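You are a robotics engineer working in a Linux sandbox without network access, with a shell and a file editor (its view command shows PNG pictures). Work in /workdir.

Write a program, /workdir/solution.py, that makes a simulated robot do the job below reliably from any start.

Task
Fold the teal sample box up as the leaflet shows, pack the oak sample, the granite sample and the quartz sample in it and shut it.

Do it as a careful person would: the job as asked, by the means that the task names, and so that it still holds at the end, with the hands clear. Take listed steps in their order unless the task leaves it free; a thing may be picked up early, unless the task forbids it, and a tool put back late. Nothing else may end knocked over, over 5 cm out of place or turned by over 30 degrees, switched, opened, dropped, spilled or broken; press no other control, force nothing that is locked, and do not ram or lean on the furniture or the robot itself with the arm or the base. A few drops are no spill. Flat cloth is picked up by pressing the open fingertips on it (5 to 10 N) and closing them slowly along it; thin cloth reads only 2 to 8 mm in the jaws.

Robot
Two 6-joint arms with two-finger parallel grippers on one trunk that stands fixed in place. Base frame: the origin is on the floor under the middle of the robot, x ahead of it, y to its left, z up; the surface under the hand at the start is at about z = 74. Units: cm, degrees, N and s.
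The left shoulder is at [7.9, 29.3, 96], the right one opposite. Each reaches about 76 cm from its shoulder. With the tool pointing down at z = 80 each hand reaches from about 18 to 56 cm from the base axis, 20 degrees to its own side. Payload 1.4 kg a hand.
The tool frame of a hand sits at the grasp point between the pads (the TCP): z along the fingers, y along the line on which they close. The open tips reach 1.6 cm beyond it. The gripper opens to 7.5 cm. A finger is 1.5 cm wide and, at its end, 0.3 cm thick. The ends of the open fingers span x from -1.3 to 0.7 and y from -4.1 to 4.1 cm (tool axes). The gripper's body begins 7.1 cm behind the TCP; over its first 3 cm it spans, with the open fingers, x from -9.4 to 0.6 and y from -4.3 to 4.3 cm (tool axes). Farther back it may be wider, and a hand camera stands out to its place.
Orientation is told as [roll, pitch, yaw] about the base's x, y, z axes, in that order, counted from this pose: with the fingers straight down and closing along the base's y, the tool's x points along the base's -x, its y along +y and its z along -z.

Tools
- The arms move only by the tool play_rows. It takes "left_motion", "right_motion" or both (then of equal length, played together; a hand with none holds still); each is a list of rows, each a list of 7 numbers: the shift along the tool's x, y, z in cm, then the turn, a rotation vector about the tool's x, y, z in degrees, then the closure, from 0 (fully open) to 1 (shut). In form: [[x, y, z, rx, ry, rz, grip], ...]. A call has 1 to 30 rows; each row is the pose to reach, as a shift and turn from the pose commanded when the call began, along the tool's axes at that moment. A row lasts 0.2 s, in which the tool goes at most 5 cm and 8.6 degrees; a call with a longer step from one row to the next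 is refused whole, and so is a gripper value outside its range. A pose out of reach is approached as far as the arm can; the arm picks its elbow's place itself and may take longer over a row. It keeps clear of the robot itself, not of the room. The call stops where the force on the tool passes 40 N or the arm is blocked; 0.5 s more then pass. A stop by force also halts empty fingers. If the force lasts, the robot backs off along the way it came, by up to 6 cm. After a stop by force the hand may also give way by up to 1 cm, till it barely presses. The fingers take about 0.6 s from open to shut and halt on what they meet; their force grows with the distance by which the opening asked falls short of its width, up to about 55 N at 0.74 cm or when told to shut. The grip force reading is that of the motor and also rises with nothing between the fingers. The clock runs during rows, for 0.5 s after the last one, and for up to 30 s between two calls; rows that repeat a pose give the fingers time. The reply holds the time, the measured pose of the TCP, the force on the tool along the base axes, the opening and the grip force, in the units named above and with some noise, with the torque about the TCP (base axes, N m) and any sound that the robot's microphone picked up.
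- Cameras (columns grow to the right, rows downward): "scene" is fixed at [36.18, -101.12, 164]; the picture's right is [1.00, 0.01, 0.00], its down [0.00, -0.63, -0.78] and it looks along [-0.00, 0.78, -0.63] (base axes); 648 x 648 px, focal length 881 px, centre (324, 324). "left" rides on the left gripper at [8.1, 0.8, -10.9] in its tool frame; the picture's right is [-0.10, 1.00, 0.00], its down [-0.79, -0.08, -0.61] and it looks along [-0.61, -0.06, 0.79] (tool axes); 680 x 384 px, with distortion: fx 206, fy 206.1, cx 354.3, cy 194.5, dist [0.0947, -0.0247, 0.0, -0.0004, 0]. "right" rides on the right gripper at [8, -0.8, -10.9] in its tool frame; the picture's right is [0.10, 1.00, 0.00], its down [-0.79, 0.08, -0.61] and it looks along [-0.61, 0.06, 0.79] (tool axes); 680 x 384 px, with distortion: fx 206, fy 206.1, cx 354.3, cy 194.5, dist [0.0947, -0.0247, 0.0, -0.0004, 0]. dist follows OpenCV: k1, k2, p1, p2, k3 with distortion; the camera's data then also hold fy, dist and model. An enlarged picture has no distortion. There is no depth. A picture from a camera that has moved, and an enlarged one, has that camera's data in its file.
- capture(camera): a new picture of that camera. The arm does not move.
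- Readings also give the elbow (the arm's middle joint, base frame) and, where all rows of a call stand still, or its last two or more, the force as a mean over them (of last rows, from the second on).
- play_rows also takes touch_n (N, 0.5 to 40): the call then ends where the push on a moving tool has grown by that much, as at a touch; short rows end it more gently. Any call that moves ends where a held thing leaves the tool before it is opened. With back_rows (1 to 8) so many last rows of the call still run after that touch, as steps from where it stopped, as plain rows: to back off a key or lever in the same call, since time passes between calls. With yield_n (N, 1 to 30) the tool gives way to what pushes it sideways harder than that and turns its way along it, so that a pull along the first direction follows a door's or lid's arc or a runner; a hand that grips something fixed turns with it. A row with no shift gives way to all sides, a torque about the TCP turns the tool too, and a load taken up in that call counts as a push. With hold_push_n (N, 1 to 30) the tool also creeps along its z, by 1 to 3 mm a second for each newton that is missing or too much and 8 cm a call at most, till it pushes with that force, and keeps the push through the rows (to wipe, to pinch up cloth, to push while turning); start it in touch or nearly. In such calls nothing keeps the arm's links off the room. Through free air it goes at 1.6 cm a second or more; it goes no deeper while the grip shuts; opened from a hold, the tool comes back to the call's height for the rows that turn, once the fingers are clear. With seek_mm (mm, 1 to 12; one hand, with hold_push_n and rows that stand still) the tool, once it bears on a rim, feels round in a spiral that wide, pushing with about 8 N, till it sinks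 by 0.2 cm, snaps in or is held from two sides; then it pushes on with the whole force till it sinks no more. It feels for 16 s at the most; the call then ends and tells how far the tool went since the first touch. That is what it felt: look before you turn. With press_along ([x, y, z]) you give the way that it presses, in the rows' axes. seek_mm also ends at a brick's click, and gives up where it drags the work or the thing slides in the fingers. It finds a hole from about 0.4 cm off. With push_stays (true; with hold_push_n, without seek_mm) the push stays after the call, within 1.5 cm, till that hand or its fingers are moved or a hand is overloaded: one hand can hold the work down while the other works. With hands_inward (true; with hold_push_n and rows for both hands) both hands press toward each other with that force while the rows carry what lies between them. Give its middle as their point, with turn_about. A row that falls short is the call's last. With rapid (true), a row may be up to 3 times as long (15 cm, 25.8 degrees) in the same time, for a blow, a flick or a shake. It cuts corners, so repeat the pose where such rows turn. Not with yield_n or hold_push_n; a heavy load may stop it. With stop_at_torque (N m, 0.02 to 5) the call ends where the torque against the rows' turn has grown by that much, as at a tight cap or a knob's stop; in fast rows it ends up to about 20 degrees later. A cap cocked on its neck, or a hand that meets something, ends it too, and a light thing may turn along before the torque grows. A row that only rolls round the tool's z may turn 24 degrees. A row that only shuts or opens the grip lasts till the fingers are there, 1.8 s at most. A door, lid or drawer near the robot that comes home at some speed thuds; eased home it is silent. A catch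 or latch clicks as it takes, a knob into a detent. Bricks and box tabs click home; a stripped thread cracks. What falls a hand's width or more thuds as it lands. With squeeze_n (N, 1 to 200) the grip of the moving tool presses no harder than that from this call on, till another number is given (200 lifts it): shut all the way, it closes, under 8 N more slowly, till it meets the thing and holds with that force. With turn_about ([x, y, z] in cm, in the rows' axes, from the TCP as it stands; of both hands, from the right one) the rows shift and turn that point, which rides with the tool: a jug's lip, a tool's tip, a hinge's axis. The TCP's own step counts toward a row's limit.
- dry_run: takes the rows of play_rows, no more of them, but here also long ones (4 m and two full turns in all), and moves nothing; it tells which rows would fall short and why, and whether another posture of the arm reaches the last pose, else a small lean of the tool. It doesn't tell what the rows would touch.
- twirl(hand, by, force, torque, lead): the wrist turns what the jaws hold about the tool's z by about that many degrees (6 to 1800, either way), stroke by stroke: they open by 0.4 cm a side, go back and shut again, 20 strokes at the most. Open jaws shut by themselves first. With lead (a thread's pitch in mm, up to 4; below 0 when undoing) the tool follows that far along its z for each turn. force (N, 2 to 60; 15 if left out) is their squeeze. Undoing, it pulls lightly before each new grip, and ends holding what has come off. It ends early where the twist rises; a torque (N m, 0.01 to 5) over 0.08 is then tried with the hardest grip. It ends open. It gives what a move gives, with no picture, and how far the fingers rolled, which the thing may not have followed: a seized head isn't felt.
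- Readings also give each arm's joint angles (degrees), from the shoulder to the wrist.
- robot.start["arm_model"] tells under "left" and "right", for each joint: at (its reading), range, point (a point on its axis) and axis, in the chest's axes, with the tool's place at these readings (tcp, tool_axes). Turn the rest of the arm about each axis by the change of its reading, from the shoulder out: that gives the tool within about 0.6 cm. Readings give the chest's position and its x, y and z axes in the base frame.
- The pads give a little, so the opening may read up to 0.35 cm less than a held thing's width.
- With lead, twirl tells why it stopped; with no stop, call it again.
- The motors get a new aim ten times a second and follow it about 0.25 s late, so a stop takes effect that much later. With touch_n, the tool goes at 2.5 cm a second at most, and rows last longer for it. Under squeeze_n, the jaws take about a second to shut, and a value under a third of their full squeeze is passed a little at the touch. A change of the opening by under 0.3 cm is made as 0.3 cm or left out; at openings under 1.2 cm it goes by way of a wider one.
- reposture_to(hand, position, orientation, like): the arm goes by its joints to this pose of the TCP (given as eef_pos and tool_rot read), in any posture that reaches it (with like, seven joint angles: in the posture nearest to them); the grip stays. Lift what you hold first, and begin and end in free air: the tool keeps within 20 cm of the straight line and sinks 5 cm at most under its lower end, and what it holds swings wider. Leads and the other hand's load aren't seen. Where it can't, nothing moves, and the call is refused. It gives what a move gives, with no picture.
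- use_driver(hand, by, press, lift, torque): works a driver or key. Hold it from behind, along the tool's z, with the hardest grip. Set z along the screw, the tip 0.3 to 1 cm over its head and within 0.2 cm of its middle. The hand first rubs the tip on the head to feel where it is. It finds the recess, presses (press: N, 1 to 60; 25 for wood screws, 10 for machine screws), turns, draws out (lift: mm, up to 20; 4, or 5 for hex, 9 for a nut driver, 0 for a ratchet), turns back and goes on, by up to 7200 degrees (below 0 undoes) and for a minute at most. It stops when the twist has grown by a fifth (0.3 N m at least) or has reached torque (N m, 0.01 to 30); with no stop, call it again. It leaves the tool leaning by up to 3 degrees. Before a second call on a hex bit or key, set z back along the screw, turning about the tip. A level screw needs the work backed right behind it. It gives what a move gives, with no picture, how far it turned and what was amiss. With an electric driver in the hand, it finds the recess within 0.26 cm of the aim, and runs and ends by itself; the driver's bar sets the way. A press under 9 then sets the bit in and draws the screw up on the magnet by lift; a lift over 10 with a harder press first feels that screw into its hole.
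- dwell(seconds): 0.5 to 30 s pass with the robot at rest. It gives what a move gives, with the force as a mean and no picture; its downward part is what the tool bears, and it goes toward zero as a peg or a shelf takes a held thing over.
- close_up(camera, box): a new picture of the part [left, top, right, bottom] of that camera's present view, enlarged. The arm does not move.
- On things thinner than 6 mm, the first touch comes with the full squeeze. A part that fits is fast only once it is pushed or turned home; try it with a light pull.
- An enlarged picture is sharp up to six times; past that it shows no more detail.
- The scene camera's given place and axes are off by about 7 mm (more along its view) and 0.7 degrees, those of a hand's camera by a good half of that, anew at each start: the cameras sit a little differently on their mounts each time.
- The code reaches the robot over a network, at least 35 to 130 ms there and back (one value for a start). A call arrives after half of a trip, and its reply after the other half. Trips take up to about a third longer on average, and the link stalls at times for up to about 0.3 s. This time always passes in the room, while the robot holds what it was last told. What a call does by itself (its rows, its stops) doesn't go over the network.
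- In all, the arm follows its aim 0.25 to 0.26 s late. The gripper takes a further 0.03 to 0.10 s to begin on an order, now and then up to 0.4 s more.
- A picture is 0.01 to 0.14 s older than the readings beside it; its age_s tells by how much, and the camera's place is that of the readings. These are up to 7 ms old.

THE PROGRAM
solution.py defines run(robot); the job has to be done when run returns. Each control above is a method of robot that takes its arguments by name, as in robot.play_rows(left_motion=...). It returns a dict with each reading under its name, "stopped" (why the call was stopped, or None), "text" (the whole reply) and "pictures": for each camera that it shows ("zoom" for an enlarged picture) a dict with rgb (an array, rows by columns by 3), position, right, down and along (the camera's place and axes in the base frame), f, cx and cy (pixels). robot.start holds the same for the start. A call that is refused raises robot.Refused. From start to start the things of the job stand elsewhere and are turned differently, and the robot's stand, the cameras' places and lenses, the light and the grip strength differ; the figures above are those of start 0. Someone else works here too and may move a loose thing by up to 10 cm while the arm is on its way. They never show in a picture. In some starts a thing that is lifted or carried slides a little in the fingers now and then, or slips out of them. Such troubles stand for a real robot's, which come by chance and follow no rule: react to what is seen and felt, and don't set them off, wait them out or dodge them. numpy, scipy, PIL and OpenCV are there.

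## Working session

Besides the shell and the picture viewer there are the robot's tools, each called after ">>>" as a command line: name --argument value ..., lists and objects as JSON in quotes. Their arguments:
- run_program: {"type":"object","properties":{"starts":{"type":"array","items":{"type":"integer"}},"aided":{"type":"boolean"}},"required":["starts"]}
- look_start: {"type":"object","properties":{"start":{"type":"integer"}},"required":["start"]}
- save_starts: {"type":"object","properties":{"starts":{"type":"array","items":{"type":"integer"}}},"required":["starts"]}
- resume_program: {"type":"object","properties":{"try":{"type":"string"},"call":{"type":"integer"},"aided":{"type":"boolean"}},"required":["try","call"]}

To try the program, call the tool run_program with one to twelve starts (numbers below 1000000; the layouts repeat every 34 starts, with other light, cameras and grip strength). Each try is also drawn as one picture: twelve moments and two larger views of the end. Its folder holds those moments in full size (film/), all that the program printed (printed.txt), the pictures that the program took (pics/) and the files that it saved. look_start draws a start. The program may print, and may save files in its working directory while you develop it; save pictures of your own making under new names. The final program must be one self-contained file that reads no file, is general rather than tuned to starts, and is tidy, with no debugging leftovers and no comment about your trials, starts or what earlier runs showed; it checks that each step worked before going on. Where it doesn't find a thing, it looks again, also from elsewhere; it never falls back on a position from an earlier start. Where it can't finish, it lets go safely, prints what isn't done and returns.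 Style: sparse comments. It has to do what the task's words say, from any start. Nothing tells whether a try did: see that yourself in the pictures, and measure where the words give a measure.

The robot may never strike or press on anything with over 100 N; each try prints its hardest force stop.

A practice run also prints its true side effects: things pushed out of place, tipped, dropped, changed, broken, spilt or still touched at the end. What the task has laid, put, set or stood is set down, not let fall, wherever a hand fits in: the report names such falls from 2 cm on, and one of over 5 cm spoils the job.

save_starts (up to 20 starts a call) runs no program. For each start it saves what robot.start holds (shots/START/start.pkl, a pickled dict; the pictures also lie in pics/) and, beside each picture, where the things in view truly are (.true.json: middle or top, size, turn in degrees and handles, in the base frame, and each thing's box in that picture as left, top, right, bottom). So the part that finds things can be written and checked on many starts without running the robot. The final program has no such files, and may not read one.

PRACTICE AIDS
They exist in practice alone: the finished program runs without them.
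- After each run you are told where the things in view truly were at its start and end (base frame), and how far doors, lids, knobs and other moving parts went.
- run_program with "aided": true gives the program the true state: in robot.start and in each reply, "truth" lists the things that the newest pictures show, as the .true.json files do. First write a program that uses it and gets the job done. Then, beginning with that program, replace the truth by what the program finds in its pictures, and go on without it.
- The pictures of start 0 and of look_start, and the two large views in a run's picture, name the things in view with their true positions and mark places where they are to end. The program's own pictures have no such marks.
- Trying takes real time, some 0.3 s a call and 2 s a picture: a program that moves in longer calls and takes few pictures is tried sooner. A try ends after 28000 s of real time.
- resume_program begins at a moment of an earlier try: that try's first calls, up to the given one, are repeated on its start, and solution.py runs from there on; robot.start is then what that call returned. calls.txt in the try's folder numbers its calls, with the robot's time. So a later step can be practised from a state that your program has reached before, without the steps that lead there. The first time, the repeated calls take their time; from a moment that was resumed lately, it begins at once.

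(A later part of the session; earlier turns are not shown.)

```bash
cd /workdir; cat job.py
```

```text
from packing import *

# ---- The job

STARTED = 11


class Job(Packer):
    def carry_out(self, move):
        try:
            next(move, None)
        except Trouble as trouble:
            self.log('trouble:', trouble)  #dev
            self.let_go()
        self.survey()
        if self.lost:
            self.find_samples(self.lost)
            self.lost = []

    def let_go(self):
        for arm in self.arms:
            if not arm.at(arm.parked) and not arm.at(arm.aside):
                self.release(arm, 5, 0 if arm.width > .15 else None)

    def fits(self, poses, outline):
        """Whether the box lies safely on the table, clear of the robot and the leaflet."""
        points = placed(outline, poses)
        return (points[..., 0].mean(-1) > self.edge + 4) & (points[..., 0].min(-1) > 10) & (self.leaflet_gap(points) > .8)

    def stations(self, handy):
        """Poses for the box, those like the handy one first. That one is meant for a box with its lid to the left."""
        x, y, yaw = handy
        if cosd(self.box.pose[2]) < 0:
            y, yaw = -y, 180 - yaw
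        offsets = grid(np.arange(-12, 14, 1.5), np.arange(-24, 25, 3), np.arange(-60, 61, 7.5))
        poses = [x, y, self.box.pose[2] + wrap(yaw - self.box.pose[2])] + offsets[np.argsort(norm(offsets / [1, 2, 6]))]
        return poses[self.fits(poses, self.outline)]

    def work(self, what, pending, handy, tries=14):
        """Makes moves until none is pending; slides the box elsewhere when none can be made where it stands."""
        enough, before = .3, None
        for _ in range(tries):
            moves = pending(self.box)
            if not moves:
                return
            if before != (before := [(move.func, move.keywords.get('name')) for move in moves]):
                for arm in self.arms:
                    arm.tried = []
            plans = [move(self.box) for move in moves]
            margins = [next(plan) for plan in plans]
            self.log(what, [(move.func.__name__, move.keywords.get('name')) for move in moves], np.array(margins))  #dev
            if max(margins) > enough:
                self.carry_out(plans[np.argmax(margins)])
                enough = .3
            else:
                self.bring_box(self.station(moves, handy))
                enough = -.3
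        if pending(self.box):
            raise Trouble(what)

    def station(self, moves, handy):
        found = []
        for pose in self.stations(handy)[:500]:
            margins = np.array([next(move(self.box.moved(pose))) for move in moves])
            if found or margins.max() > 0:
                found.append((min(margins.max(), 1.2) + .3 * (margins > .7).sum() - .02 * len(found), pose))
            if len(found) > (5 if max(found, default=[0], key=lambda f: f[0])[0] > 1.3 else 60):
                break
        if not found:
            raise Trouble('no place was found to work on the box')
        self.log('station', *max(found, key=lambda f: f[0]), len(found))  #dev
        return max(found, key=lambda f: f[0])[1]

    def way_to(self, goal):
        """The next pose on the way to the goal, and a panel to slide the box by."""
        box, outline = self.box, self.outline
        names = [name for name in SIDES + ['inner wall', 'flap'] if name in SIDES or box.angle['front wall'] < 10]
        for raised in (True, False):
            for share, back in ((1, 0), (.6, 0), (.5, 3), (.3, 0), (.5, 6), (0, 4)):
                pose = box.pose + share * (goal - box.pose) - [back, 0, 0]
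                if self.leaflet_gap(placed(outline, np.linspace(box.pose, pose, 6)[1:])).min() < 0:
                    continue
                options = []
                for name in names:
                    if (box.angle[name] > STARTED) == raised:
                        margin = next(self.slide(box if raised else box.folded({name: 20}), name, pose))
                        options.append((min(margin, 1 if raised else next(self.crease(box, name)), 1) + box.angle[name] / 900, name))
                if options and max(options)[0] > .1:
                    return pose, max(options)[1]
        raise Trouble('the box cannot be moved')

    def bring_box(self, goal):
        for _ in range(8):
            pose, name = self.way_to(goal)
            path = placed(self.outline, np.r_[np.linspace(self.box.pose, pose, 6), [goal]])
            in_way = [sample for sample, at in self.loose.items() if sample_gap(at, path[1:-1]).min() < 1 or sample_gap(at, path[-1]) < 3]
            self.log('bring', pose, name, in_way)  #dev
            if in_way:
                self.put_aside(in_way[0], path.reshape(-1, 3))
                continue
            move = self.slide(self.box, name, pose) if self.box.angle[name] > STARTED else self.crease(self.box, name)
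            next(move)
            self.carry_out(move)
            if norm((self.box.pose - goal) / [1, 1.5, 4]) < 1.5:
                return
        raise Trouble('the box cannot be moved')

    def put_aside(self, name, taken):
        places, around = self.places, placed(rectangle(7, 4.5, 0), self.places)
        others = np.concatenate([taken] + self.others(name))
        gaps = np.array([sample_gap(place, others) for place in places])
        free = (gaps > 5) & (self.leaflet_gap(around) > 3) & (around[..., 0].min(-1) > self.edge)
        cost = (norm(places[:, :2] - self.loose[name][:2]) / 40 - np.minimum(gaps, 16) / 6 - np.minimum(np.abs(places[:, 1]), 48) / 15
                - np.minimum(places[:, 0], 30) / 4)[free]
        chosen = np.argsort(cost)[:150]
        if not len(chosen) or next(move := self.fetch(self.box, name, places[free][chosen], cost[chosen])) < 0:
            raise Trouble(f'the {name} sample is in the way')
        self.carry_out(move)
        self.log('aside', name, self.loose[name])  #dev

    def bends(self, names, least, top, dwell=.5):
        def pending(box):
            return [partial(self.tuck_ear, name=name, top=top, dwell=dwell) if kind(name) == 'ear' else
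                    partial(self.sweep, name=name, top=top, dwell=dwell) if box.angle[name] > STARTED else partial(self.crease, name=name)
                    for name in names if box.angle[name] < least]
        return pending

    def front_wall(self, box):
        if box.angle['front wall'] > 80 and box.angle['wall top'] > 45:
            return [] if self.clicked and self.pressed else [partial(self.latch)]
        if box.angle['inner wall'] < STARTED and box.angle['front wall'] < STARTED:
            return [partial(self.crease, name='inner wall')]
        leaning = [name for name in SIDES if box.angle[name] < 89.5 and name not in self.squared]
        return [partial(self.square, name=name) for name in leaning] or [partial(self.roll)]

    def square(self, box, name):
        """Sets a side upright, so that its ear lies low enough for the front wall to roll over it."""
        move = self.slide(box, name, angle=93)
        yield next(move)
        next(move, None)
        self.squared.add(name)

    def fold(self):
        self.work('raising the sides', self.bends(SIDES, 88.5, 160, 4), (39, 0, 22))
        self.mark('sides')  #dev
        self.work('turning the front ears in', self.bends(FRONT_EARS, 84, 155), (38, 0, 0))
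        self.mark('ears')  #dev
        self.work('rolling the front wall', self.front_wall, (39, 2, 10), 6)
        self.mark('wall')  #dev
        self.work('turning the back ears in', self.bends(BACK_EARS, 84, 155), (38, 0, -5))
        self.work('raising the wings', self.bends(WINGS, 86, 160), (35, -8, -18))
        self.work('raising the flap', self.bends(['flap'], 62, 128), (35, -8, -18))
        self.mark('folded')  #dev

    def packing(self, box):
        slots = in_room(box, SLOTS)
        for name, pose in list(self.loose.items()):
            for i, slot in enumerate(slots):
                if name in self.laid and (apart(slot, pose) < [2, .9, 10]).all():
                    self.packed[name] = i
                    del self.loose[name]
        free = [i for i in range(len(slots)) if i not in self.packed.values()]
        goals = slots[[0] if 0 in free else free]
        return [partial(self.fetch, name=name, goals=goals) for name in SAMPLES if name in self.loose][:1]

    def closing(self, box):
        slope = box.angle['back wall'] + box.angle['lid']
        if slope > 174:
            return []
        return [partial(self.shut if box.point('lid', 0, 28.35)[2] > TABLE + 2.2 else self.lift_lid)]

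    def finish(self):
        self.fold()
        self.find_samples(SAMPLES)
        self.work('packing the samples', self.packing, (38, -2, -5))
        self.mark('packed')  #dev
        for _ in range(3):
            self.work('shutting the lid', self.closing, (38, -2, -5), 7)
            self.take(self.robot.dwell(seconds=20))
            self.stirred, self.likely = [LID], LID[-3:]
            self.survey()
            if not self.closing(self.box):
                return
        raise Trouble('the lid does not stay shut')


def run(robot):
    job = Job(robot)
    try:
        job.study()
        job.finish()
        print('The box is folded, packed and shut.')
    except (Trouble, robot.Refused) as trouble:
        print('Not done:', trouble)
        with suppress(Trouble, robot.Refused):
            job.let_go()
            job.park()
```

```bash
cd /workdir; cat arms.py
```

```text
from room import *

# ---- Moving


def leaning(tilts, yaw_step=20):
    """Tool rotations: every yaw, leaning every way by the given angles."""
    leans = [turn(heading(a), t) for t in tilts for a in range(0, 360 if t else 1, 30)]
    return (np.array(leans)[:, None] @ turn(Z, np.arange(0, 360, yaw_step)) @ DOWN).reshape(-1, 3, 3)


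def tilt_of(R):
    return np.degrees(np.arccos(np.clip(-R[..., 2, 2], -1, 1)))


def bulge(R, toward, depth):
    """How far the lowest centimetres of the shut fingers stand out from their tip in a direction."""
    points = OUTLINE @ np.swapaxes(R, -1, -2)
    return np.where(points[..., 2] < depth, dot(points, toward[..., None, :]), 0).max(-1)


class Stroke:
    """The best of many ways to lead a point of the tool along a path; it can be done if margin > 0."""

    def __init__(self, arm, rotations, points, forces=(0, 0, 0), on_tool=TIP, grip=1, cost=0, slabs=(), avoid=None):
        R = rotations if rotations.ndim == 4 else rotations[:, None]
        points = np.asarray(points, float) + np.zeros((len(R), 1, 1))
        q = arm.reach(points, R + np.zeros(points.shape + (3,)), on_tool)
        margin = arm.slack(q).min(-1) / 4
        cost = cost + np.zeros(len(R)) + sum(.35 * np.exp(-(norm(q[:, 0] - tried) / 15) ** 2) for tried in arm.tried)
        merit = lambda margin, cost: np.minimum(margin, 2) + 3 * np.minimum(margin - 1, 0) - cost
        order = np.argsort(-merit(margin, cost))
        self.arm, self.grip, self.score, self.margin = arm, grip, -np.inf, min(margin.max(), -1)
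        for part in np.array_split(order, len(order) // 60 + 1):
            part = part[(margin[part] > -.5) & (merit(margin[part], cost[part]) > self.score)]
            if not len(part):
                continue
            command, strain = arm.strained(q[part], points[part], np.broadcast_to(forces, points.shape)[part])
            cost[part] += np.interp(strain.max(-1), [.6, 1, 3], [0, .3, 7])
            true, told = arm.balls(q[part], grip), arm.told(command, grip)
            room = np.minimum(margin[part], np.minimum(arm.slack(command) / 4, trunk_gap(told) + .2).min(-1))
            left = room > -.5
            if left.any():
                room[left] = np.minimum(room[left], room_gap(true[left], slabs).min(-1) + .6)
                left = room > -.5
            if avoid is not None and left.any():
                gaps = arm_gap(true[left], avoid[0]), arm_gap(told[left], avoid[1]), arm_gap(arm.told(q[part[left]], grip), avoid[1])
                room[left] = np.minimum(room[left], np.min(gaps, (0, 2)) - .5)
            i = np.argmax(merit(room, cost[part]))
            if merit(room, cost[part])[i] > self.score and room[i] > -.5:
                self.score, self.margin, self.choice = merit(room, cost[part])[i], room[i], part[i]
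                self.q, self.points, self.command, self.swept = q[part[i]], points[part[i]], command[i], (true[i], told[i])
                self.R = arm.forward(self.q)[1]


def best(strokes):
    return max(strokes, key=lambda stroke: stroke.score)


def route(arm, start, goal, slabs, grip, other, effort=0):
    """The least gap and the joint angles of a way through the air, coming down from above."""
    def gaps(ways):
        q = ways[:, :-1, None] + np.diff(ways, axis=1)[:, :, None] * np.linspace(0, 1, 10)[:, None]
        told = arm.told(q, grip)
        room = np.minimum(trunk_gap(told) + 1, room_gap(arm.balls(q, grip), slabs))[:, :-1]
        return np.minimum(np.minimum(room, arm.slack(q)[:, :-1] + 7).min((1, 2)), arm_gap(told, other).min((1, 2))) - .5
    found, rng = (-np.inf, None), np.random.default_rng(0)
    enough = min(arm_gap(arm.told(np.array([start, goal]), grip), other).min() - .8, 1)
    for clear in (7, 12, 20):
        a, b = (arm.raised(q, max(TABLE + clear - arm.forward(q)[0][2], 0)) for q in (start, goal))
        for via in (np.linspace(a, b, 4)[1:3], [np.r_[arm.parked[:3], b[3:]]] * 2, [arm.parked] * 2):
            way = np.array([a, *via, b, goal])
            found = max(found, (gaps(way[None])[0], way), key=lambda f: f[0])
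            if found[0] > enough:
                return found
    for _ in range(effort):
        ways = found[1] + rng.normal(size=(30, 5, 6)) * np.outer([0, 1, 1, 0, 0], [3, 3, 5, 7, 7, 15])
        found = max(found, *zip(gaps(ways), ways), key=lambda f: f[0])
        if found[0] > min(enough, .4):
            break
    return found


class Body:
    """The robot's two arms and its cameras."""

    def __init__(self, robot):
        self.robot, self.reply = robot, robot.start
        self.arms = left, right = Arm('left', robot.start), Arm('right', robot.start)
        left.other, right.other = right, left
        self.scene = View(robot.start['pictures']['scene'])

    def take(self, reply):
        self.reply = reply
        for arm in self.arms:
            arm.read(reply)

    def rows(self, arm, path, grips, speed, spin):
        rows, now = [], np.r_[arm.q, arm.grip if np.ndim(grips) else grips]
        for goal in np.c_[path, np.broadcast_to(grips, len(path))]:
            if rows and np.allclose(goal, now):
                continue
            for count in range(1, 300):
                between = np.linspace(now, goal, count + 1)
                p, R = arm.nominal.forward(between[:, :6] - arm.offset)
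                if norm(np.diff(p, axis=0)).max() <= speed and norm(rotvec(np.swapaxes(R[:-1], 1, 2) @ R[1:])).max() <= spin:
                    break
            rows += list(between[1:])
            now = goal
        return rows

    def play(self, paths, grip=None, speed=4., spin=8., rest=2, carrying=False, **options):
        """Leads the arms through lists of joint angles; False if a stop or a limit cut it short."""
        rows = {arm: self.rows(arm, path, arm.grip if grip is None else grip, speed, spin) for arm, path in paths.items()}
        count = max(map(len, rows.values())) + rest
        rows = {arm: np.array(r + r[-1:] * (count - len(r))) for arm, r in rows.items()}
        for first in range(0, count, 30):
            part, motion = {arm: r[first:first + 30] for arm, r in rows.items()}, {}
            for arm, r in part.items():
                (p0, R0), (p, R) = arm.nominal.forward(arm.order), arm.nominal.forward(r[:, :6] - arm.offset)
                motion[arm.name + '_motion'] = np.c_[(p - p0) @ R0, rotvec(R0.T @ R), r[:, 6].clip(0, 1)].tolist()
            self.take(self.robot.play_rows(**motion, **options))
            stop, text = self.reply['stopped'] or '', self.reply['text']
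            for arm, r in part.items():
                arm.order, arm.grip = r[-1, :6] - arm.offset, r[-1, 6]
            if not stop and 'short by' not in text:
                continue
            for arm in self.arms:
                arm.unsure = True
                if arm in part or f'({arm.name} hand)' in stop:
                    arm.order = arm.reading
            row = re.search(r'in row (\d+)', text)
            if carrying or not row or 'left the tool' not in text:
                return False
            left = {arm: r[min(first + int(row[1]), count - 1):] for arm, r in rows.items()}
            return self.play({arm: r[:, :6] for arm, r in left.items()}, next(iter(left.values()))[:, 6], speed, spin, 0, **options)
        return True

    def must(self, paths, *grip, **options):
        if not self.play(paths, *grip, **options):
            raise Trouble('a move was cut short')

    def jaws(self, arm, grip, rest=3, **options):
        return self.play({arm: [arm.q]}, grip, rest=rest, **options)

    def settle(self, arm, goal, near=.2, **options):
        """Takes up the slack of the joints until the tip stands where it should."""
        for _ in range(4):
            if norm(arm.tip() - arm.tip(q=goal)) > near:
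                self.play({arm: [arm.q + np.clip(.8 * (goal - arm.now), -2, 2)]}, **options)

    def bear(self, arm, point, force):
        """Corrects the command until the hand is felt to exert the force at the point."""
        for _ in range(4):
            error = arm.loaded(arm.now, point, force) - arm.now - arm.give(arm.now, arm.tip(0 * Z), -arm.force, -100 * arm.torque)
            twist = 100 * arm.torque + np.cross(arm.tip(0 * Z) - point, arm.force)
            if norm(twist[:2]) > 20 or norm((arm.force + force)[:2]) > 2:
                self.must({arm: [arm.q + np.clip(error, -4, 4)]})

    def anchor(self, arm):
        """Sets the commanded pose anew after a stop has left it in doubt."""
        if arm.unsure:
            p, R = arm.nominal.forward(arm.order)
            angles = Rotation.from_matrix(R @ DOWN).as_euler('xyz', degrees=True)
            self.take(self.robot.reposture_to(hand=arm.name, position=p.tolist(), orientation=angles.tolist(), like=arm.joints))
            arm.unsure = False

    def picture(self, arm, window):
        view = View(self.robot.close_up(camera=arm.name if arm else 'scene', box=[int(v) for v in window])['pictures']['zoom'], arm)
        if not arm:
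            view.given, view.spread = (self.scene.at, self.scene.R), self.scene.spread
            view.place()
        return view

    def look(self, arm, points, tiles=1):
        """Enlarged pictures of the points, from a hand's camera or, with no arm, the scene's."""
        given = self.robot.start['pictures'][arm.name if arm else 'scene']
        at, R = self.scene.at, self.scene.R
        if arm:
            p, tool = arm.forward(arm.now)
            at, R = p + tool @ arm.mount[0], tool @ arm.mount[1]
        d = (points - at) @ R
        d = d[d[:, 2] > .3 * norm(d)]
        xy = d[:, :2] / d[:, 2:]
        r2, (k1, k2) = dot(xy, xy)[:, None].clip(0, 3), given.get('dist', (0, 0))[:2]
        size = np.array(given['rgb'].shape[1::-1])
        pixels = np.clip([given['cx'], given['cy']] + given['f'] * xy * (1 + k1 * r2 + k2 * r2 ** 2), 0, size)
        if len(pixels) < 2:
            return []
        parts = np.array_split(pixels[np.argsort(pixels[:, np.ptp(pixels / size, axis=0).argmax()])], tiles)
        cuts = [np.r_[part, following[:1]] for part, following in zip(parts, parts[1:] + parts[-1:])]
        return [self.picture(arm, np.r_[np.maximum(c.min(0) - size / 24, 0), np.minimum(c.max(0) + size / 24, size)]) for c in cuts]
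```

```bash
cd /workdir; cat moves.py
```

```text
from survey import *

# ---- Folding. Each move is a generator: it plans for a given box, yields its margin, and acts when resumed.

SPOTS = {'side': (-6, -3, 0, 3, 6), 'wall': (-2, 0, 2), 'wing': (-2, 0, 2), 'flap': (-5, 0, 5)}
SPRING = {'side': .37, 'ear': .18, 'wing': .38, 'flap': .3}
HOLDING, SWEEPING, STIRRING = leaning([0, 15, 30, 42], 30), leaning([0, 8, 16, 24]), leaning([0, 12, 22], 15)
STRADDLING = (leaning([0], 15)[:, None] @ turn(Y, np.arange(-30, 31, 10))).reshape(-1, 3, 3)
SIDES, FRONT_EARS, BACK_EARS, WINGS = ([f'left {part}', f'right {part}'] for part in ('side', 'front ear', 'back ear', 'wing'))
ROLLED = [dict(zip(('front wall', 'wall top', 'inner wall'), angles)) for angles in
          [*grid((0, 15, 30, 42, 52, 60), (0, 35), range(20, 130, 15)), (52, 50, 58), (90, 79, 101), (90, 90, 90)]]
# Rolling the front wall: the pushing fingertip's place and force (outward, upward), the opening and the lean
RISING = [[12, -.1, 0, 0, 0, 35], [9.2, 0, -1, 0, 0, 35], [8.5, 2.6, -1, 1.2, 0, 35], [6.4, 5, -2.5, 1, 0, 35],
          [4.2, 6.4, -3, 0, 0, 35], [4.2, 6.4, -3, -.5, 6, 35], [1.7, 7.1, -3.3, -1.5, 6, 35], [-.9, 6.9, -3.5, -3, 5, 35],
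          [-1.8, 6.1, -4, -8, 4, 35]]
RISEN = [[-.9, 6.6, 0, 0, 7.5, 35], [-4.2, 6.2, -2, 0, 7.5, 35], [-5.6, 6.5, -8, 0, 7.5, 35], [-2.6, 5.6, -7, 0, 3.8, 40]]
ROLLING = [[-2.2, 5, -3, -9.5, 3.8, 35], [-2.2, 3.8, -2, -10.5, 3.3, 25], [-2.1, 2.7, 0, -8, 2.8, 12], [-2.2, 1.2, 0, -4, 2.7, 0],
           [-.32, 1.2, 0, 0, 0, 0]]


def kind(name):
    return name.split()[-1]


def hanging_on(name):
    return [other for other in HINGES if name in lineage(other)]


def across_jaws(out, pitches):
    """Upright tool rotations whose jaws close along `out`, either way round."""
    return np.concatenate([turn(out, pitches) @ turn(Z, bearing(out) + yaw) @ DOWN for yaw in (-90, 90)])


def crease_moment(name, angle, start):
    """N cm: the card is springy at first and then gives."""
    return SPRING[kind(name)] * np.maximum(np.minimum(angle - start, 16 + .365 * (angle - 16)), 0)


def arc(out, up, angle):
    """The directions along a panel and off its outer face."""
    return np.outer(cosd(angle), out) + np.outer(sind(angle), up), np.outer(sind(angle), out) - np.outer(cosd(angle), up)


def any_angle(name, low=-48, high=126):
    return [{name: angle} for angle in range(low, high, 4)]


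class Folder(Surveyor):
    def with_holder(self, box, strokes, spots, costs, force, slabs, rotations=HOLDING, grip=1):
        """The best stroke and a place where the other hand can hold the card down meanwhile, with their margin."""
        found = -np.inf, -1, None, None
        for stroke in sorted((s for s in strokes if s.margin > -.5), key=lambda s: -s.score):
            arm, middle = stroke.arm, stroke.points[len(stroke.points) // 2]
            for cost, spot in sorted(zip(costs(stroke), spots), key=lambda c: c[0]):
                if stroke.score + 2 - cost < found[0] + .3 or spot[0] < self.edge + 2 or (spot - middle)[1] * arm.side > 5:
                    continue
                holder = Stroke(arm.other, rotations, [spot], -Z * force, TIP, grip, (tilt_of(rotations) / 30) ** 2 + cost, slabs, stroke.swept)
                if stroke.score + holder.score > found[0] and route(arm, arm.parked, stroke.q[0], self.slabs(box), 1, np.r_[holder.swept])[0] > 0:
                    found = stroke.score + holder.score, min(stroke.margin, holder.margin), stroke, holder
        return found[1:]

    def land(self, arm, q, grip=1, near=.25, sink=.5, check=False, **options):
        """Brings a hand down on the card or the table without skidding."""
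        above = arm.raised(q, 1.5)
        self.go(arm, above, grip, **{'squeeze_n': 200, **options})
        if check:
            self.confirm(arm)
        self.settle(arm, above, 2 * near)
        close = arm.raised(q, .5)
        self.must({arm: [arm.q + close - above]}, speed=1)
        self.settle(arm, close, near)
        self.must({arm: [arm.q + arm.raised(q, -sink) - close]}, speed=1)

    def hold(self, holder):
        self.land(holder.arm, holder.q[0], holder.grip, .5, check=True)
        self.press(holder)

    def press(self, holder):
        arm = holder.arm
        if not any(self.play({arm: holder.q + share * (holder.command - holder.q)}, speed=1.5) for share in (1, .8, .65)):
            raise Trouble('the box cannot be held')
        self.tell(arm, 'hold', holder.points[0])  #dev

    def release(self, arm, height=3, grip=None):
        """Takes the load off a hand, opens it if asked, and lifts it."""
        self.play({arm: [arm.now]}, rest=0)
        if grip is not None:
            self.jaws(arm, grip)
        self.play({arm: [arm.raised(arm.q, height)]}, speed=2, rest=0)

    def crease(self, box, name, top=58, squeeze=22):
        """Starts a fold: one finger holds the card down behind the crease while the other lifts the cut edge."""
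        middle, axis, out, _ = box.crease(name)
        length, fold, pitches, force = PANELS[name][3], np.linspace(0, top, 6), np.arange(-25, 26, 5.), -27 * Z - 7 * out

        def rolling(R, width):
            """Tool rotations and the inner fingertip's place on the tool, as the jaws roll over it."""
            span = np.c_[width - length + length * cosd(fold), length * sind(fold)]
            span, R = np.r_[[7.5 * heading(-2.3)[:2]], span], R[..., None, :, :]
            tips = TIP - X * np.clip(8 * R[..., 2, :1], -.6, .6) + Y * (np.sign(R[..., 1] @ -out) * (norm(span) / 2 + .1))[..., None]
            return turn(axis, bearing(span)) @ R, tips
        spots = [middle + axis * s - out * (6.95 - length) + Z * CARD / 2 for s in SPOTS[kind(name)]]
        spots = [p for p in spots if min(p[0], p[0] + 7.7 * out[0]) > self.edge + 1]
        if not spots:
            yield -1
        (R, fingers), slabs = rolling(across_jaws(out, pitches), 6.8), self.slabs(box, spared=hanging_on(name))
        stroke = best(Stroke(arm, R, [spot] * 7, force, fingers, .1, np.tile(np.abs(pitches), 2) / 25 + norm(spot - middle) / 12, slabs)
                      for arm in self.arms for spot in spots)
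        yield stroke.margin
        self.stirred = [any_angle(name, 0, 60)]
        arm, spot, finger = stroke.arm, stroke.points[0], fingers[stroke.choice, 0]
        self.land(arm, stroke.q[0], 0, .15, check=True, squeeze_n=squeeze)
        self.tell(arm, 'landed', arm.tip(finger) - spot)  #dev
        lever = self.lever.setdefault(name, 1.6 - .8 * max(out @ heading(arm.q[0]), 0))
        self.must({arm: [arm.loaded(stroke.q[0], spot + out * lever, force * Z)]}, speed=1)
        self.bear(arm, arm.tip(finger) + out * lever, force)
        self.tell(arm, 'bear', arm.tip(finger) - spot, arm.tip(finger * [1, -1, 1]) - spot - out * 7.7, 'cop', (100*arm.torque+np.cross(Z*1.6,arm.force)) @ axis / max(arm.force[2], 1))  #dev
        self.jaws(arm, 1, 8, squeeze_n=squeeze)
        self.tell(arm, 'clamp', self.reply[arm.name + '_grasp_force'])  #dev
        if arm.width < length + .6:
            self.lever[name] += -.8 if arm.width > length - 1 else .8
            raise Trouble('a finger slid')
        R, fingers = rolling(arm.forward(arm.now)[1], arm.width)
        spot = arm.tip(fingers[1])
        self.play({arm: arm.loaded(arm.reach(spot, R, fingers), spot, force)[2:]}, rest=1)
        self.tell(arm, 'rolled')  #dev
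        self.release(arm, 4, 0)

    def sweep(self, box, name, top, dwell=1):
        """Bends a started fold far over with one finger, so that it springs back to about upright."""
        middle, axis, out, up = box.crease(name)
        length, start = PANELS[name][3], box.angle[name]
        angle = np.array([start, *[a for a in range(30, 165, 15) if start + 5 < a < top - 5], top])
        (along, face), overlap = arc(out, up, angle), np.interp(angle, [45, 90, 120, 150], [.9, 1.4, 1.4, 1])
        radius = length - overlap
        tips = np.where((angle < 90)[:, None], along * length - np.outer(overlap, up) + out * .5, along * radius[:, None] + face * .45)
        tips[:, 2] = np.maximum(tips[:, 2] * (angle != start if start < 55 else 1), -.1)
        slope = np.interp(angle, [60, 90, 170], [10, -5, -88])
        moment = crease_moment(name, angle, start) * np.interp(angle, [135, 150, 160], [1, 1.8, 4.4] if kind(name) == 'side' else [1, 1.2, 1.5])
        forces = (moment / np.where(angle < 90, length, radius) / sind(angle + slope))[:, None] * arc(-out, up, slope)[0]
        tips, forces, angle = np.r_[tips[:1] + out * 1.3, tips], np.r_[[0 * Z], forces], np.r_[start, angle]
        lean = -np.degrees(np.arcsin(SWEEPING[:, :, 2] @ out))
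        usable = (SWEEPING[:, :, 0] @ out < .25) & (lean > -3)
        R, cost, slabs = SWEEPING[usable], np.abs(lean[usable] - 14) / 20, self.slabs(box.folded({name: angle}), hanging_on(name))
        strokes = [Stroke(arm, R, middle + axis * s + tips, forces, cost=cost + tilt_of(R) / 50 + abs(s) / 10, slabs=slabs)
                   for arm in self.arms for s in SPOTS[kind(name)]]
        parent = PANELS[name][0]
        spots = box.point(parent, *grid((-6, -2, 2, 6), (-4, 0, 4) if parent == 'floor' else (15, 18, 21, 24, 26.5)).T, CARD / 2)
        spots = spots[(spots - middle) @ out < -length - 3]
        margin, stroke, holder = self.with_holder(box, strokes, spots, lambda stroke: ((spots - stroke.points[0]) @ axis / 8) ** 2, 19,
                                                  self.slabs(box) + box.folded({name: top}).slabs())
        yield margin
        self.stirred, self.likely = [any_angle(name, 0)] + [any_angle(ear) for ear in hanging_on(name)[1:]], [{name: .57 * top}]
        arm = stroke.arm
        self.hold(holder)
        self.land(arm, stroke.q[0], near=.35, sink=.2)
        self.tell(arm, 'down', stroke.points[0])  #dev
        self.push_over(stroke, name, angle)
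        self.tell(arm, 'swept', stroke.points[-1], -forces[-1])  #dev
        self.take(self.robot.dwell(seconds=dwell))
        back = [arm.raised(q, .5) for q in stroke.q[angle >= 100][::-1]]
        self.play({arm: back + [arm.raised(back[-1], 4)]}, speed=2, rest=0)
        self.release(holder.arm)

    def push_over(self, stroke, name, angle):
        """Follows the panel in stages: a finger that ran ahead would slip off its edge, one that trailed would slide down to the crease."""
        middle, _, out, up = self.box.crease(name)
        arm, (along, face), extra, first = stroke.arm, arc(out, up, angle), np.zeros(2), 1
        fading = np.interp(angle, [135, 160], [1, .3])[:, None]

        def command():
            return stroke.command + fading * (arm.reach(stroke.points - extra[0] * face - extra[1] * along, stroke.R) - stroke.q)
        for i in np.flatnonzero(angle >= 90):
            for _ in range(4):
                self.must({arm: command()[min(first, i):i + 1]}, speed=1.5, rest=0)
                behind, radius, first = (arm.tip() - middle) @ face[i] - .45, (arm.tip() - middle) @ along[i], i + 1
                error = np.array([behind, radius - (stroke.points[i] - middle) @ along[i]])
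                self.tell(arm, 'gate', angle[i], error)  #dev
                if radius < 1:
                    raise Trouble('the finger slid down to the crease')
                if (error < [.3, .6]).all() or angle[i] > 135:
                    break
                extra += np.clip(error + [.3, 0], 0, 1.2)

    def tuck_ear(self, box, name, top, dwell=1):
        """One hand pushes the ear well past the corner. The other holds the box; a side that is still loose, upright, so that the ear clears the floor."""
        side = PANELS[name][0]
        upright = box.folded({side: 89})
        middle, axis, out, up = upright.crease(name)
        start, radius = box.angle[name], 4.
        angle = np.r_[start, np.linspace(start, top, 8)]
        along, face = arc(out, up, angle)
        tips = middle + along * radius + face * np.r_[1.35, [.15] * 8][:, None]
        tips[:, 2] = TABLE + 2.2
        forces = -face * (crease_moment(name, angle, start) * np.interp(angle, [130, 160], [1, 1.7]) / radius)[:, None]
        R = np.concatenate([STIRRING[:, None] @ turn(Z, -np.sign(axis[2]) * share * (angle - start)) for share in (0, .25, .5)])
        proud = bulge(R, -face, 2.6)
        R, proud = R[proud.max(-1) < 2], proud[proud.max(-1) < 2]
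        strokes = [Stroke(arm, R, tips + face * proud[..., None], forces, cost=tilt_of(R[:, 0]) / 40 + proud.mean(-1),
                          slabs=self.slabs(upright, spared=[name])) for arm in self.arms]
        foot, hinge, outward, _ = box.crease(side)
        if name in FRONT_EARS:
            spots, rotations = foot + np.outer([0, 3, 6], -out) + 2.4 * Z, turn(hinge, -1) @ across_jaws(outward, np.arange(-45, 46, 7.5))
            hold = spots, lambda stroke: [0, 0, 0], 14, self.slabs(box, spared=[side]), rotations, .5
        else:
            spots = box.point('floor', *grid((-4, 0, 4), (-1, 3, 7, 12, 17)).T, CARD / 2)
            hold = spots, lambda stroke: norm(spots - middle) / 12, 20, self.slabs(box) + box.folded({name: 90}).slabs(), STRADDLING, 0
        margin, stroke, holder = self.with_holder(box, strokes, *hold)
        yield margin
        self.stirred, self.likely = [any_angle(name)], [{name: 92}, {name: 102}]
        arm, helper, held = stroke.arm, holder.arm, holder.q[0]
        if name in FRONT_EARS:
            self.take_hold(helper, helper.raised(held, 3.6), held, .5)
            self.press(holder)
        else:
            self.hold(holder)
        self.go(arm, stroke.q[0], 1, squeeze_n=200)
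        self.settle(arm, stroke.q[0], .4)
        self.must({arm: stroke.command[1:]}, speed=1.5, rest=0)
        self.tell(arm, 'swept', stroke.points[-1], -forces[-1]); self.tell(helper, 'hold'); self.peek(name, 7)  #dev
        self.take(self.robot.dwell(seconds=dwell))
        back = stroke.q[angle > 65][::-1]
        self.play({arm: [*back, arm.raised(back[-1], 5)]}, speed=2, rest=0)
        if name in FRONT_EARS:
            tipped = turn(hinge, 4)
            self.play({helper: [helper.reach(foot + tipped @ (helper.tip() - foot), tipped @ holder.R[0])]})
        self.release(helper, 4, holder.grip)

    def take_hold(self, arm, above, q, grip, squeeze=25):
        """Comes down over a raised panel and takes it between the fingers."""
        self.go(arm, above, grip, squeeze_n=squeeze)
        self.settle(arm, above)
        self.confirm(arm)
        self.must({arm: [arm.q + q - above]}, speed=1.5)
        self.settle(arm, q, .7)
        self.jaws(arm, 1, 6)
        self.tell(arm, 'grip', arm.tip(q=q))  #dev
        if arm.width < .1:
            raise Trouble('the fingers missed the card')

    def slide(self, box, name, goal=None, angle=None):
        """Takes a raised panel between the fingers, which sets it to their angle, and slides the box to a new pose."""
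        lift, goal = (0, box.pose) if goal is None else (.7, goal)
        angle = angle or max(box.angle[name], 50)
        half = max(PANELS[name][3] * sind(abs(angle - box.angle[name])) + .5, 1.9)
        radius, grip = max(2.2, ((half + .3) * cosd(angle) + .2) / sind(angle)), 1 - half / 3.75
        pitches, poses = np.arange(-30, 31, 10.), np.linspace(box.pose, goal, 5)[[0, 0, 1, 2, 3, 4, 4]]
        middle, axis, out, up = box.moved([0, 0, 0]).crease(name)
        R = turn(Z, poses[:, 2]) @ (turn(axis, angle - 90) @ across_jaws(out, pitches))[:, None]
        tips = middle + np.outer(radius + np.r_[3.3, [0] * 5, 3.3], arc(out, up, angle)[0]) + np.outer([0, 0, 1, 1, 1, .3, 0], Z * lift)
        slabs = self.slabs(box, spared=PANELS)
        near = [(placed(centre[None], poses)[:, 0], turn(Z, poses[:, 2]) @ axes, size, which)
                for centre, axes, size, which in box.moved([0, 0, 0]).slabs(spared=[name])]
        stroke = best(Stroke(arm, R, placed((tips + axis * s)[:, None], poses)[:, 0], grip=grip, slabs=slabs + near,
                             cost=np.tile(np.abs(pitches), 2) / 30 + abs(s) / 15) for arm in self.arms for s in SPOTS[kind(name)])
        yield stroke.margin
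        self.stirred = [any_angle(name, 0)]
        arm, q = stroke.arm, stroke.q
        self.take_hold(arm, *q[:2], grip)
        self.box = box.moved(goal)
        self.must({arm: q[2:6]}, speed=2, spin=4)
        self.settle(arm, q[5], .4)
        self.jaws(arm, grip)
        self.play({arm: [q[6]]}, speed=2, rest=0)

    def roll(self, box):
        """Raises the front wall by its far edge, rolls the inner wall over the ears, and pinches the two together."""
        middle, axis, out, up = box.crease('front wall')
        way = np.array((RISING if box.angle['front wall'] < 30 else RISEN) + ROLLING)
        slabs, strokes = self.slabs(box, spared=hanging_on('front wall') + FRONT_EARS), []
        for arm, s, pitch in product(self.arms, (0, -3.5, 3.5), np.arange(-30, 31, 15.)):
            R = turn(axis, -way[:, 5]) @ across_jaws(out, [pitch])[:, None]
            pusher = TIP + Y * (np.sign(R[..., 1] @ -out) * way[:, 4] / 2)[..., None]
            strokes.append(Stroke(arm, R, middle + axis * s + way[:, :2] @ [out, up], way[:, 2:4] @ [out, up], pusher, .3,
                                  abs(pitch) / 30 + abs(s) / 12, slabs))
        spots = box.point('floor', *grid((-4, 0, 4), (1, 4, 7, 11)).T, CARD / 2)
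        margin, stroke, holder = self.with_holder(box, strokes, spots, lambda stroke: norm(spots - middle) / 20, 16, self.slabs(box))
        yield margin
        self.stirred, self.likely = [ROLLED], ROLLED[-3:]
        arm, grips = stroke.arm, 1 - way[:, 4] / 7.5
        self.hold(holder)
        self.land(arm, stroke.q[0], grips[0], .35, .2)
        self.must({arm: stroke.command[1:-1]}, grips[1:-1], speed=1, spin=3)
        self.tell(arm, 'rolled', arm.tip() - arm.tip(q=stroke.q[-2])); self.peek()  #dev
        if arm.tip()[2] > TABLE + 3.6:
            raise Trouble('the fingers did not get down beside the front wall')
        self.pinch(arm, *stroke.q[-2:], grips[-2])
        self.seat(arm)
        self.release(arm, 7, .3)
        self.release(holder.arm)

    def pinch(self, arm, wide, shut, grip):
        """Lets the creases set, then shuts the jaws low on the wall, where they can force the tabs along the floor."""
        for lower in (0, .3, .5):
            self.settle(arm, arm.raised(wide, -lower), .4)
            self.take(self.robot.dwell(seconds=8))
            self.tell(arm, 'low', arm.tip() - arm.tip(q=wide)); self.peek()  #dev
            self.must({arm: [arm.now + shut - wide]}, 1, speed=1, rest=7)
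            self.tell(arm, 'pinch'); self.peek()  #dev
            if .7 < arm.width < 1.15:
                return
            self.play({arm: [arm.q + wide - shut]}, grip, speed=1)
        raise Trouble('the inner wall did not come down')

    def seat(self, arm):
        """With the pinch eased, the inner finger strokes the inner wall down, so that its tabs enter the slots."""
        for squeeze in (15, 8, 8, 200, 8):
            self.jaws(arm, 1, 6, squeeze_n=squeeze)
            self.tell(arm, 'eased', self.reply[arm.name + '_grasp_force'])  #dev
            if self.reply[arm.name + '_grasp_force'] < 12:
                break
        self.must({arm: [arm.loaded(arm.now, arm.tip(), -24 * Z)]}, speed=.5, rest=4)
        self.listen()
        self.tell(arm, 'seated', self.reply.get('heard')); self.peek()  #dev

    def listen(self):
        self.clicked |= 'click' in (self.reply.get('heard') or '')

    def latch(self, box):
        """Presses the doubled front wall home, with the fingertips' length across it."""
        middle, axis, out, _ = box.crease('front wall')
        roll, pitch, yaw = grid(range(-24, 25, 12), (-12, 0, 12), (-25, 0, 25, 155, 180, 205)).T
        R = turn(out, roll) @ turn(axis, pitch) @ turn(Z, bearing(out) + yaw) @ DOWN
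        slabs = self.slabs(box.folded(ROLLED[-1]), hanging_on('front wall') + SIDES, FRONT_EARS)
        stroke = best(Stroke(arm, R, [middle + axis * s - out * .5 + 5.3 * Z], -26 * Z, cost=(roll / 30) ** 2 + (pitch / 15) ** 2 + abs(s) / 10, slabs=slabs)
                      for arm in self.arms for s in (0, -4, 4))
        yield stroke.margin
        self.stirred, self.likely = [ROLLED], ROLLED[-3:]
        arm, q, spot = stroke.arm, stroke.q[0], stroke.points[0]
        self.land(arm, arm.raised(q, .3), near=.12, check=True)
        self.tell(arm, 'landed', spot)  #dev
        for force in (14, 22, 29):
            self.must({arm: [arm.loaded(q, spot, -Z * force)]}, speed=1)
            self.listen()
            self.tell(arm, 'latch', spot, self.reply.get('heard')); self.peek()  #dev
            if arm.tip()[2] < spot[2] - 2:
                raise Trouble('the finger missed the top of the wall')
        self.pressed = True
        self.release(arm)
```

```bash
cd /workdir; cat core.py
```

```text
import re
from contextlib import suppress
from functools import partial
from itertools import product

import cv2
import numpy as np
from scipy.ndimage import gaussian_filter1d
from scipy.optimize import minimize
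from scipy.spatial.transform import Rotation

X, Y, Z = np.eye(3)
DOWN = np.diag([-1., 1., -1.])
TABLE = 74.0


class Trouble(Exception):
    pass


def dot(a, b):
    return (a * b).sum(-1)


def norm(a):
    return np.linalg.norm(a, axis=-1)


def apply(R, v):
    return (R @ np.asarray(v, float)[..., None])[..., 0]


def sind(a):
    return np.sin(np.radians(a))


def cosd(a):
    return np.cos(np.radians(a))


def turn(axis, degrees=1):
    w = np.asarray(axis, float) * np.asarray(degrees, float)[..., None]
    return Rotation.from_rotvec(w.reshape(-1, 3), degrees=True).as_matrix().reshape(w.shape + (3,))


def rotvec(R):
    return Rotation.from_matrix(R).as_rotvec(degrees=True)


def heading(degrees):
    return np.stack([cosd(degrees), sind(degrees), 0. * np.asarray(degrees)], -1)


def bearing(v):
    return np.degrees(np.arctan2(v[..., 1], v[..., 0]))


def wrap(degrees):
    return (degrees + 180) % 360 - 180


def grid(*ranges):
    return np.stack(np.meshgrid(*ranges, indexing='ij'), -1).reshape(-1, len(ranges)).astype(float)


# ---- The arms

LINKS = 2.0, 26.4, 25.22, 7.35
WRIST = np.array([-4.4, 0, -16.63])
Q_MIN = np.array([-140, -88, 0, -74, -88, -118])
Q_MAX = np.array([140, 118, 161, 101.5, 88, 118])
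STIFFNESS = np.radians([8000, 8000, 8000, 1000, 1000, 1000.])
TIP = np.array([0, 0, 1.6])


def row_of_balls(a, b, count, radius):
    return np.c_[np.linspace(a, b, count), np.full(count, radius)]


FINGER = np.vstack([row_of_balls([.05, .15, 1.1], [-.1, 1, -5], 5, .55), row_of_balls([-1.2, .25, .25], [-3.4, .5, -2.1], 3, .5),
                    row_of_balls([-4.8, .7, -3.3], [-8.5, 1, -5.3], 3, .55)])
BODY = np.vstack([row_of_balls([-1.2, s, -8.6], [-7.6, s, -8.6], 3, .7) for s in (3.26, -3.26)]
                 + [row_of_balls([-4.4, 0, -10], [-4.4, 0, -17], 3, .8), row_of_balls([10.4, 0, -8.6], [1, 0, -12.5], 4, .75)])
RADII = np.r_[FINGER[:, 3], FINGER[:, 3], BODY[:, 3], 3.7, 3.8, 5, [3.3] * 6, [5.5] * 3]
ALL = np.ones(len(RADII), bool)
BULK = ~np.isin(np.arange(len(RADII)), [i + first for i in (0, 1, 2, 5) for first in (0, len(FINGER))])
BONES = np.array([(i + first, j + first) for first in (0, len(FINGER)) for i, j in ((0, 4), (0, 5), (5, 7), (7, 10))] + [(31, 34)]).T
OUTLINE = np.array([[x, side * (.22 + .2 * h), -h] for h in np.arange(0, 4.4, .25) for x in (.65, -.6 - .93 * h) for side in (1, -1)])


class Linkage:
    def __init__(self, shoulder):
        self.shoulder = np.array(shoulder, float)

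    def inverse(self, p, R):
        """Joint angles for tool poses; a negative elbow angle means out of reach."""
        off, upper, fore, short = LINKS
        w = p + R @ WRIST - self.shoulder
        a = bearing(w)
        out, side, z = heading(a), heading(a + 90), R[..., 2]
        t = np.arctan2(dot(z, out), z[..., 2]) % (2 * np.pi)
        axis = np.cross(out * np.sin(t)[..., None] + Z * np.cos(t)[..., None], side)
        r, h = dot(w, out) - short * np.sin(t) - off, w[..., 2] - short * np.cos(t)
        c = (r * r + h * h - upper ** 2 - fore ** 2) / (2 * upper * fore)
        b = np.arccos(np.clip(c, -1, 1))
        s = np.arctan2(r, h) - np.arctan2(fore * np.sin(b), upper + fore * np.cos(b))
        return np.degrees(np.stack([np.radians(a), s, b - np.maximum(c - 1, 0), t - s - b, -np.arcsin(np.clip(dot(z, side), -1, 1)),
                                    np.arctan2(dot(R[..., 1], axis), -dot(R[..., 0], axis))], -1))

    def chain(self, q):
        """Tool position and rotation, and the joints' points and axes."""
        off, upper, fore, short = LINKS
        out, side = heading(q[..., 0]), heading(q[..., 0] + 90)
        pitch = np.cumsum(q[..., 1:4], -1)[..., None]
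        d = out[..., None, :] * sind(pitch) + Z * cosd(pitch)
        root = self.shoulder + off * out
        elbow = root + upper * d[..., 0, :]
        bend = elbow + fore * d[..., 1, :]
        wrist = bend + short * d[..., 2, :]
        axis = np.cross(d[..., 2, :], side)
        z = d[..., 2, :] * cosd(q[..., 4:5]) - side * sind(q[..., 4:5])
        w, c, s = np.cross(z, axis), cosd(q[..., 5:]), sind(q[..., 5:])
        R = np.stack([-axis * c - w * s, axis * s - w * c, z], -1)
        points = np.stack([self.shoulder + 0 * out, root, elbow, bend, wrist, wrist], -2)
        return wrist - R @ WRIST, R, points, np.stack([Z + 0 * out, side, side, side, -axis, z], -2)

    def forward(self, q):
        return self.chain(q)[:2]

    def reach(self, point, R, on_tool=TIP):
        return self.inverse(point - apply(R, on_tool), R)

    def give(self, q, point, force, torque=0):
        """How far the soft joints yield while the hand exerts a force at a point."""
        _, _, points, axes = self.chain(q)
        moment = np.cross(np.asarray(point)[..., None, :] - points, np.asarray(force, float)[..., None, :])
        return dot(moment + torque, axes) / STIFFNESS

    def strained(self, q, point, force):
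        """The command that exerts the force at q, cut back where the strain passes 1: an arm that trails further counts as blocked."""
        give = self.give(q, point, force)
        lag = norm(self.forward(q + give)[0] - self.forward(q)[0])
        strain = np.maximum((lag - .38 * norm(force)) / 4.2, np.abs(give[..., :3]).max(-1) / 9.4)
        return q + give / np.maximum(strain, 1)[..., None], strain

    def loaded(self, q, point, force):
        return self.strained(q, point, force)[0]

    def balls(self, q, grip):
        p, R, points, axes = self.chain(q)
        finger = FINGER[:, :3] + 3.75 * (1 - grip) * Y
        on_tool = np.vstack([finger, finger * [1, -1, 1], BODY[:, :3]])
        root, elbow, bend, wrist = (points[..., i, :] for i in (1, 2, 3, 4))
        arm = [wrist - 6.37 * axes[..., 4, :], wrist - 1.69 * axes[..., 4, :], bend]
        arm += [elbow + (bend - elbow) * s for s in np.linspace(0, .85, 6)] + [root + (elbow - root) * s for s in (.3, .55, .8)]
        return np.concatenate([p[..., None, :] + on_tool @ np.swapaxes(R, -1, -2), np.stack(arm, -2)], -2)


def camera_pose(picture):
    axes = np.c_[picture['right'], picture['down'], picture['along']]
    return np.array(picture['position'], float), Rotation.from_matrix(axes).as_matrix()


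class Arm(Linkage):
    """An arm as it truly stands; `nominal` is the arm that the motors read and are told."""

    def __init__(self, name, start):
        self.name, self.side = name, 1 if name == 'left' else -1
        self.nominal = Linkage([6, 30 * self.side, 96])
        self.errors = np.zeros(15)
        self.read(start)
        (p, R), (at, axes) = self.nominal.forward(self.reading), camera_pose(start['pictures'][name])
        self.mount = (at - p) @ R, R.T @ axes
        self.order, self.grip = self.reading, float(np.clip(1 - self.width / 7.5, 0, 1))
        self.unsure, self.tried = False, []
        self.home = self.nominal.inverse(np.array([31, 30 * self.side, 98.]), DOWN)

    offset = property(lambda self: self.errors[:6])
    shoulder = property(lambda self: self.nominal.shoulder + self.errors[6:9])
    now = property(lambda self: self.reading + self.offset)
    q = property(lambda self: self.order + self.offset)
    parked = property(lambda self: self.home + self.offset)
    aside = property(lambda self: self.parked + [40 * self.side, 0, 0, 0, 0, 0])

    def read(self, reply):
        value = lambda key: reply[f'{self.name}_{key}']
        R = Rotation.from_euler('xyz', value('tool_rot'), degrees=True).as_matrix() @ DOWN
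        self.reading = self.nominal.inverse(np.array(value('eef_pos')), R)
        self.force = np.array(reply.get(self.name + '_mean force', value('wrist_force')))
        self.torque, self.width, self.joints = np.array(value('ft_torque')), value('gripper_width'), value('joint angles')

    def at(self, q):
        return np.allclose(self.q, q)

    def tip(self, on_tool=TIP, q=None):
        p, R = self.forward(self.now if q is None else q)
        return p + apply(R, on_tool)

    def lens(self):
        """The camera's pose on the tool."""
        return self.mount[0] + self.errors[9:12], turn(self.errors[12:]) @ self.mount[1]

    def told(self, q, grip):
        return self.nominal.balls(q - self.offset, grip)

    def slack(self, q):
        room = np.minimum(q - self.offset - Q_MIN, Q_MAX - q + self.offset)
        room[..., 2] = (room[..., 2] - 19) / 2
        return room.min(-1)

    def raised(self, q, height):
        p, R = self.forward(q)
        for back, rise in product((0, 2, -1.5, 4, -3, 7), (height, .7 * height)):
            up = self.inverse(p + Z * rise - back * heading(q[0]), R)
            if height <= 2 or self.slack(up) > 0 and trunk_gap(self.told(up, .5)) > 0:
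                return up
        return q


def trunk_gap(B):
    return (np.hypot(np.maximum(B[..., 0] - 19.87, 0), np.maximum(np.abs(B[..., 2] - 83.9) - 4.25, 0)) - RADII + .67).min(-1)


def arm_gap(A, B):
    """Least gap between each set of balls in A and all the sets in B."""
    B, radii = B.reshape(-1, 3), np.tile(RADII, B.size // 3 // len(RADII))
    square = dot(A, A)[..., None] + dot(B, B) - 2 * A @ B.T
    return ((np.sqrt(np.maximum(square, 0)) - radii).min(-1) - RADII).min(-1)


def room_gap(B, slabs):
    gap = (B[..., 2] - TABLE - RADII)[..., BULK].min(-1)
    for centre, axes, size, which in slabs:
        local = (B - centre[..., None, :]) @ axes
        d = np.abs(local[..., which, :]) - size
        a, b = (local[..., ends[which[BONES].all(0)], :] for ends in BONES)
        share = a[..., 2] / (a[..., 2] - b[..., 2] + 1e-9)
        pierced = np.where(np.abs(share - .5) < .5, (np.abs(a + share[..., None] * (b - a)) - size)[..., :2].max(-1) - .5, np.inf)
        gap = np.minimum(gap, np.minimum(pierced.min(-1), (norm(np.maximum(d, 0)) + np.minimum(d.max(-1), 0) - RADII[which]).min(-1)))
    return gap
```

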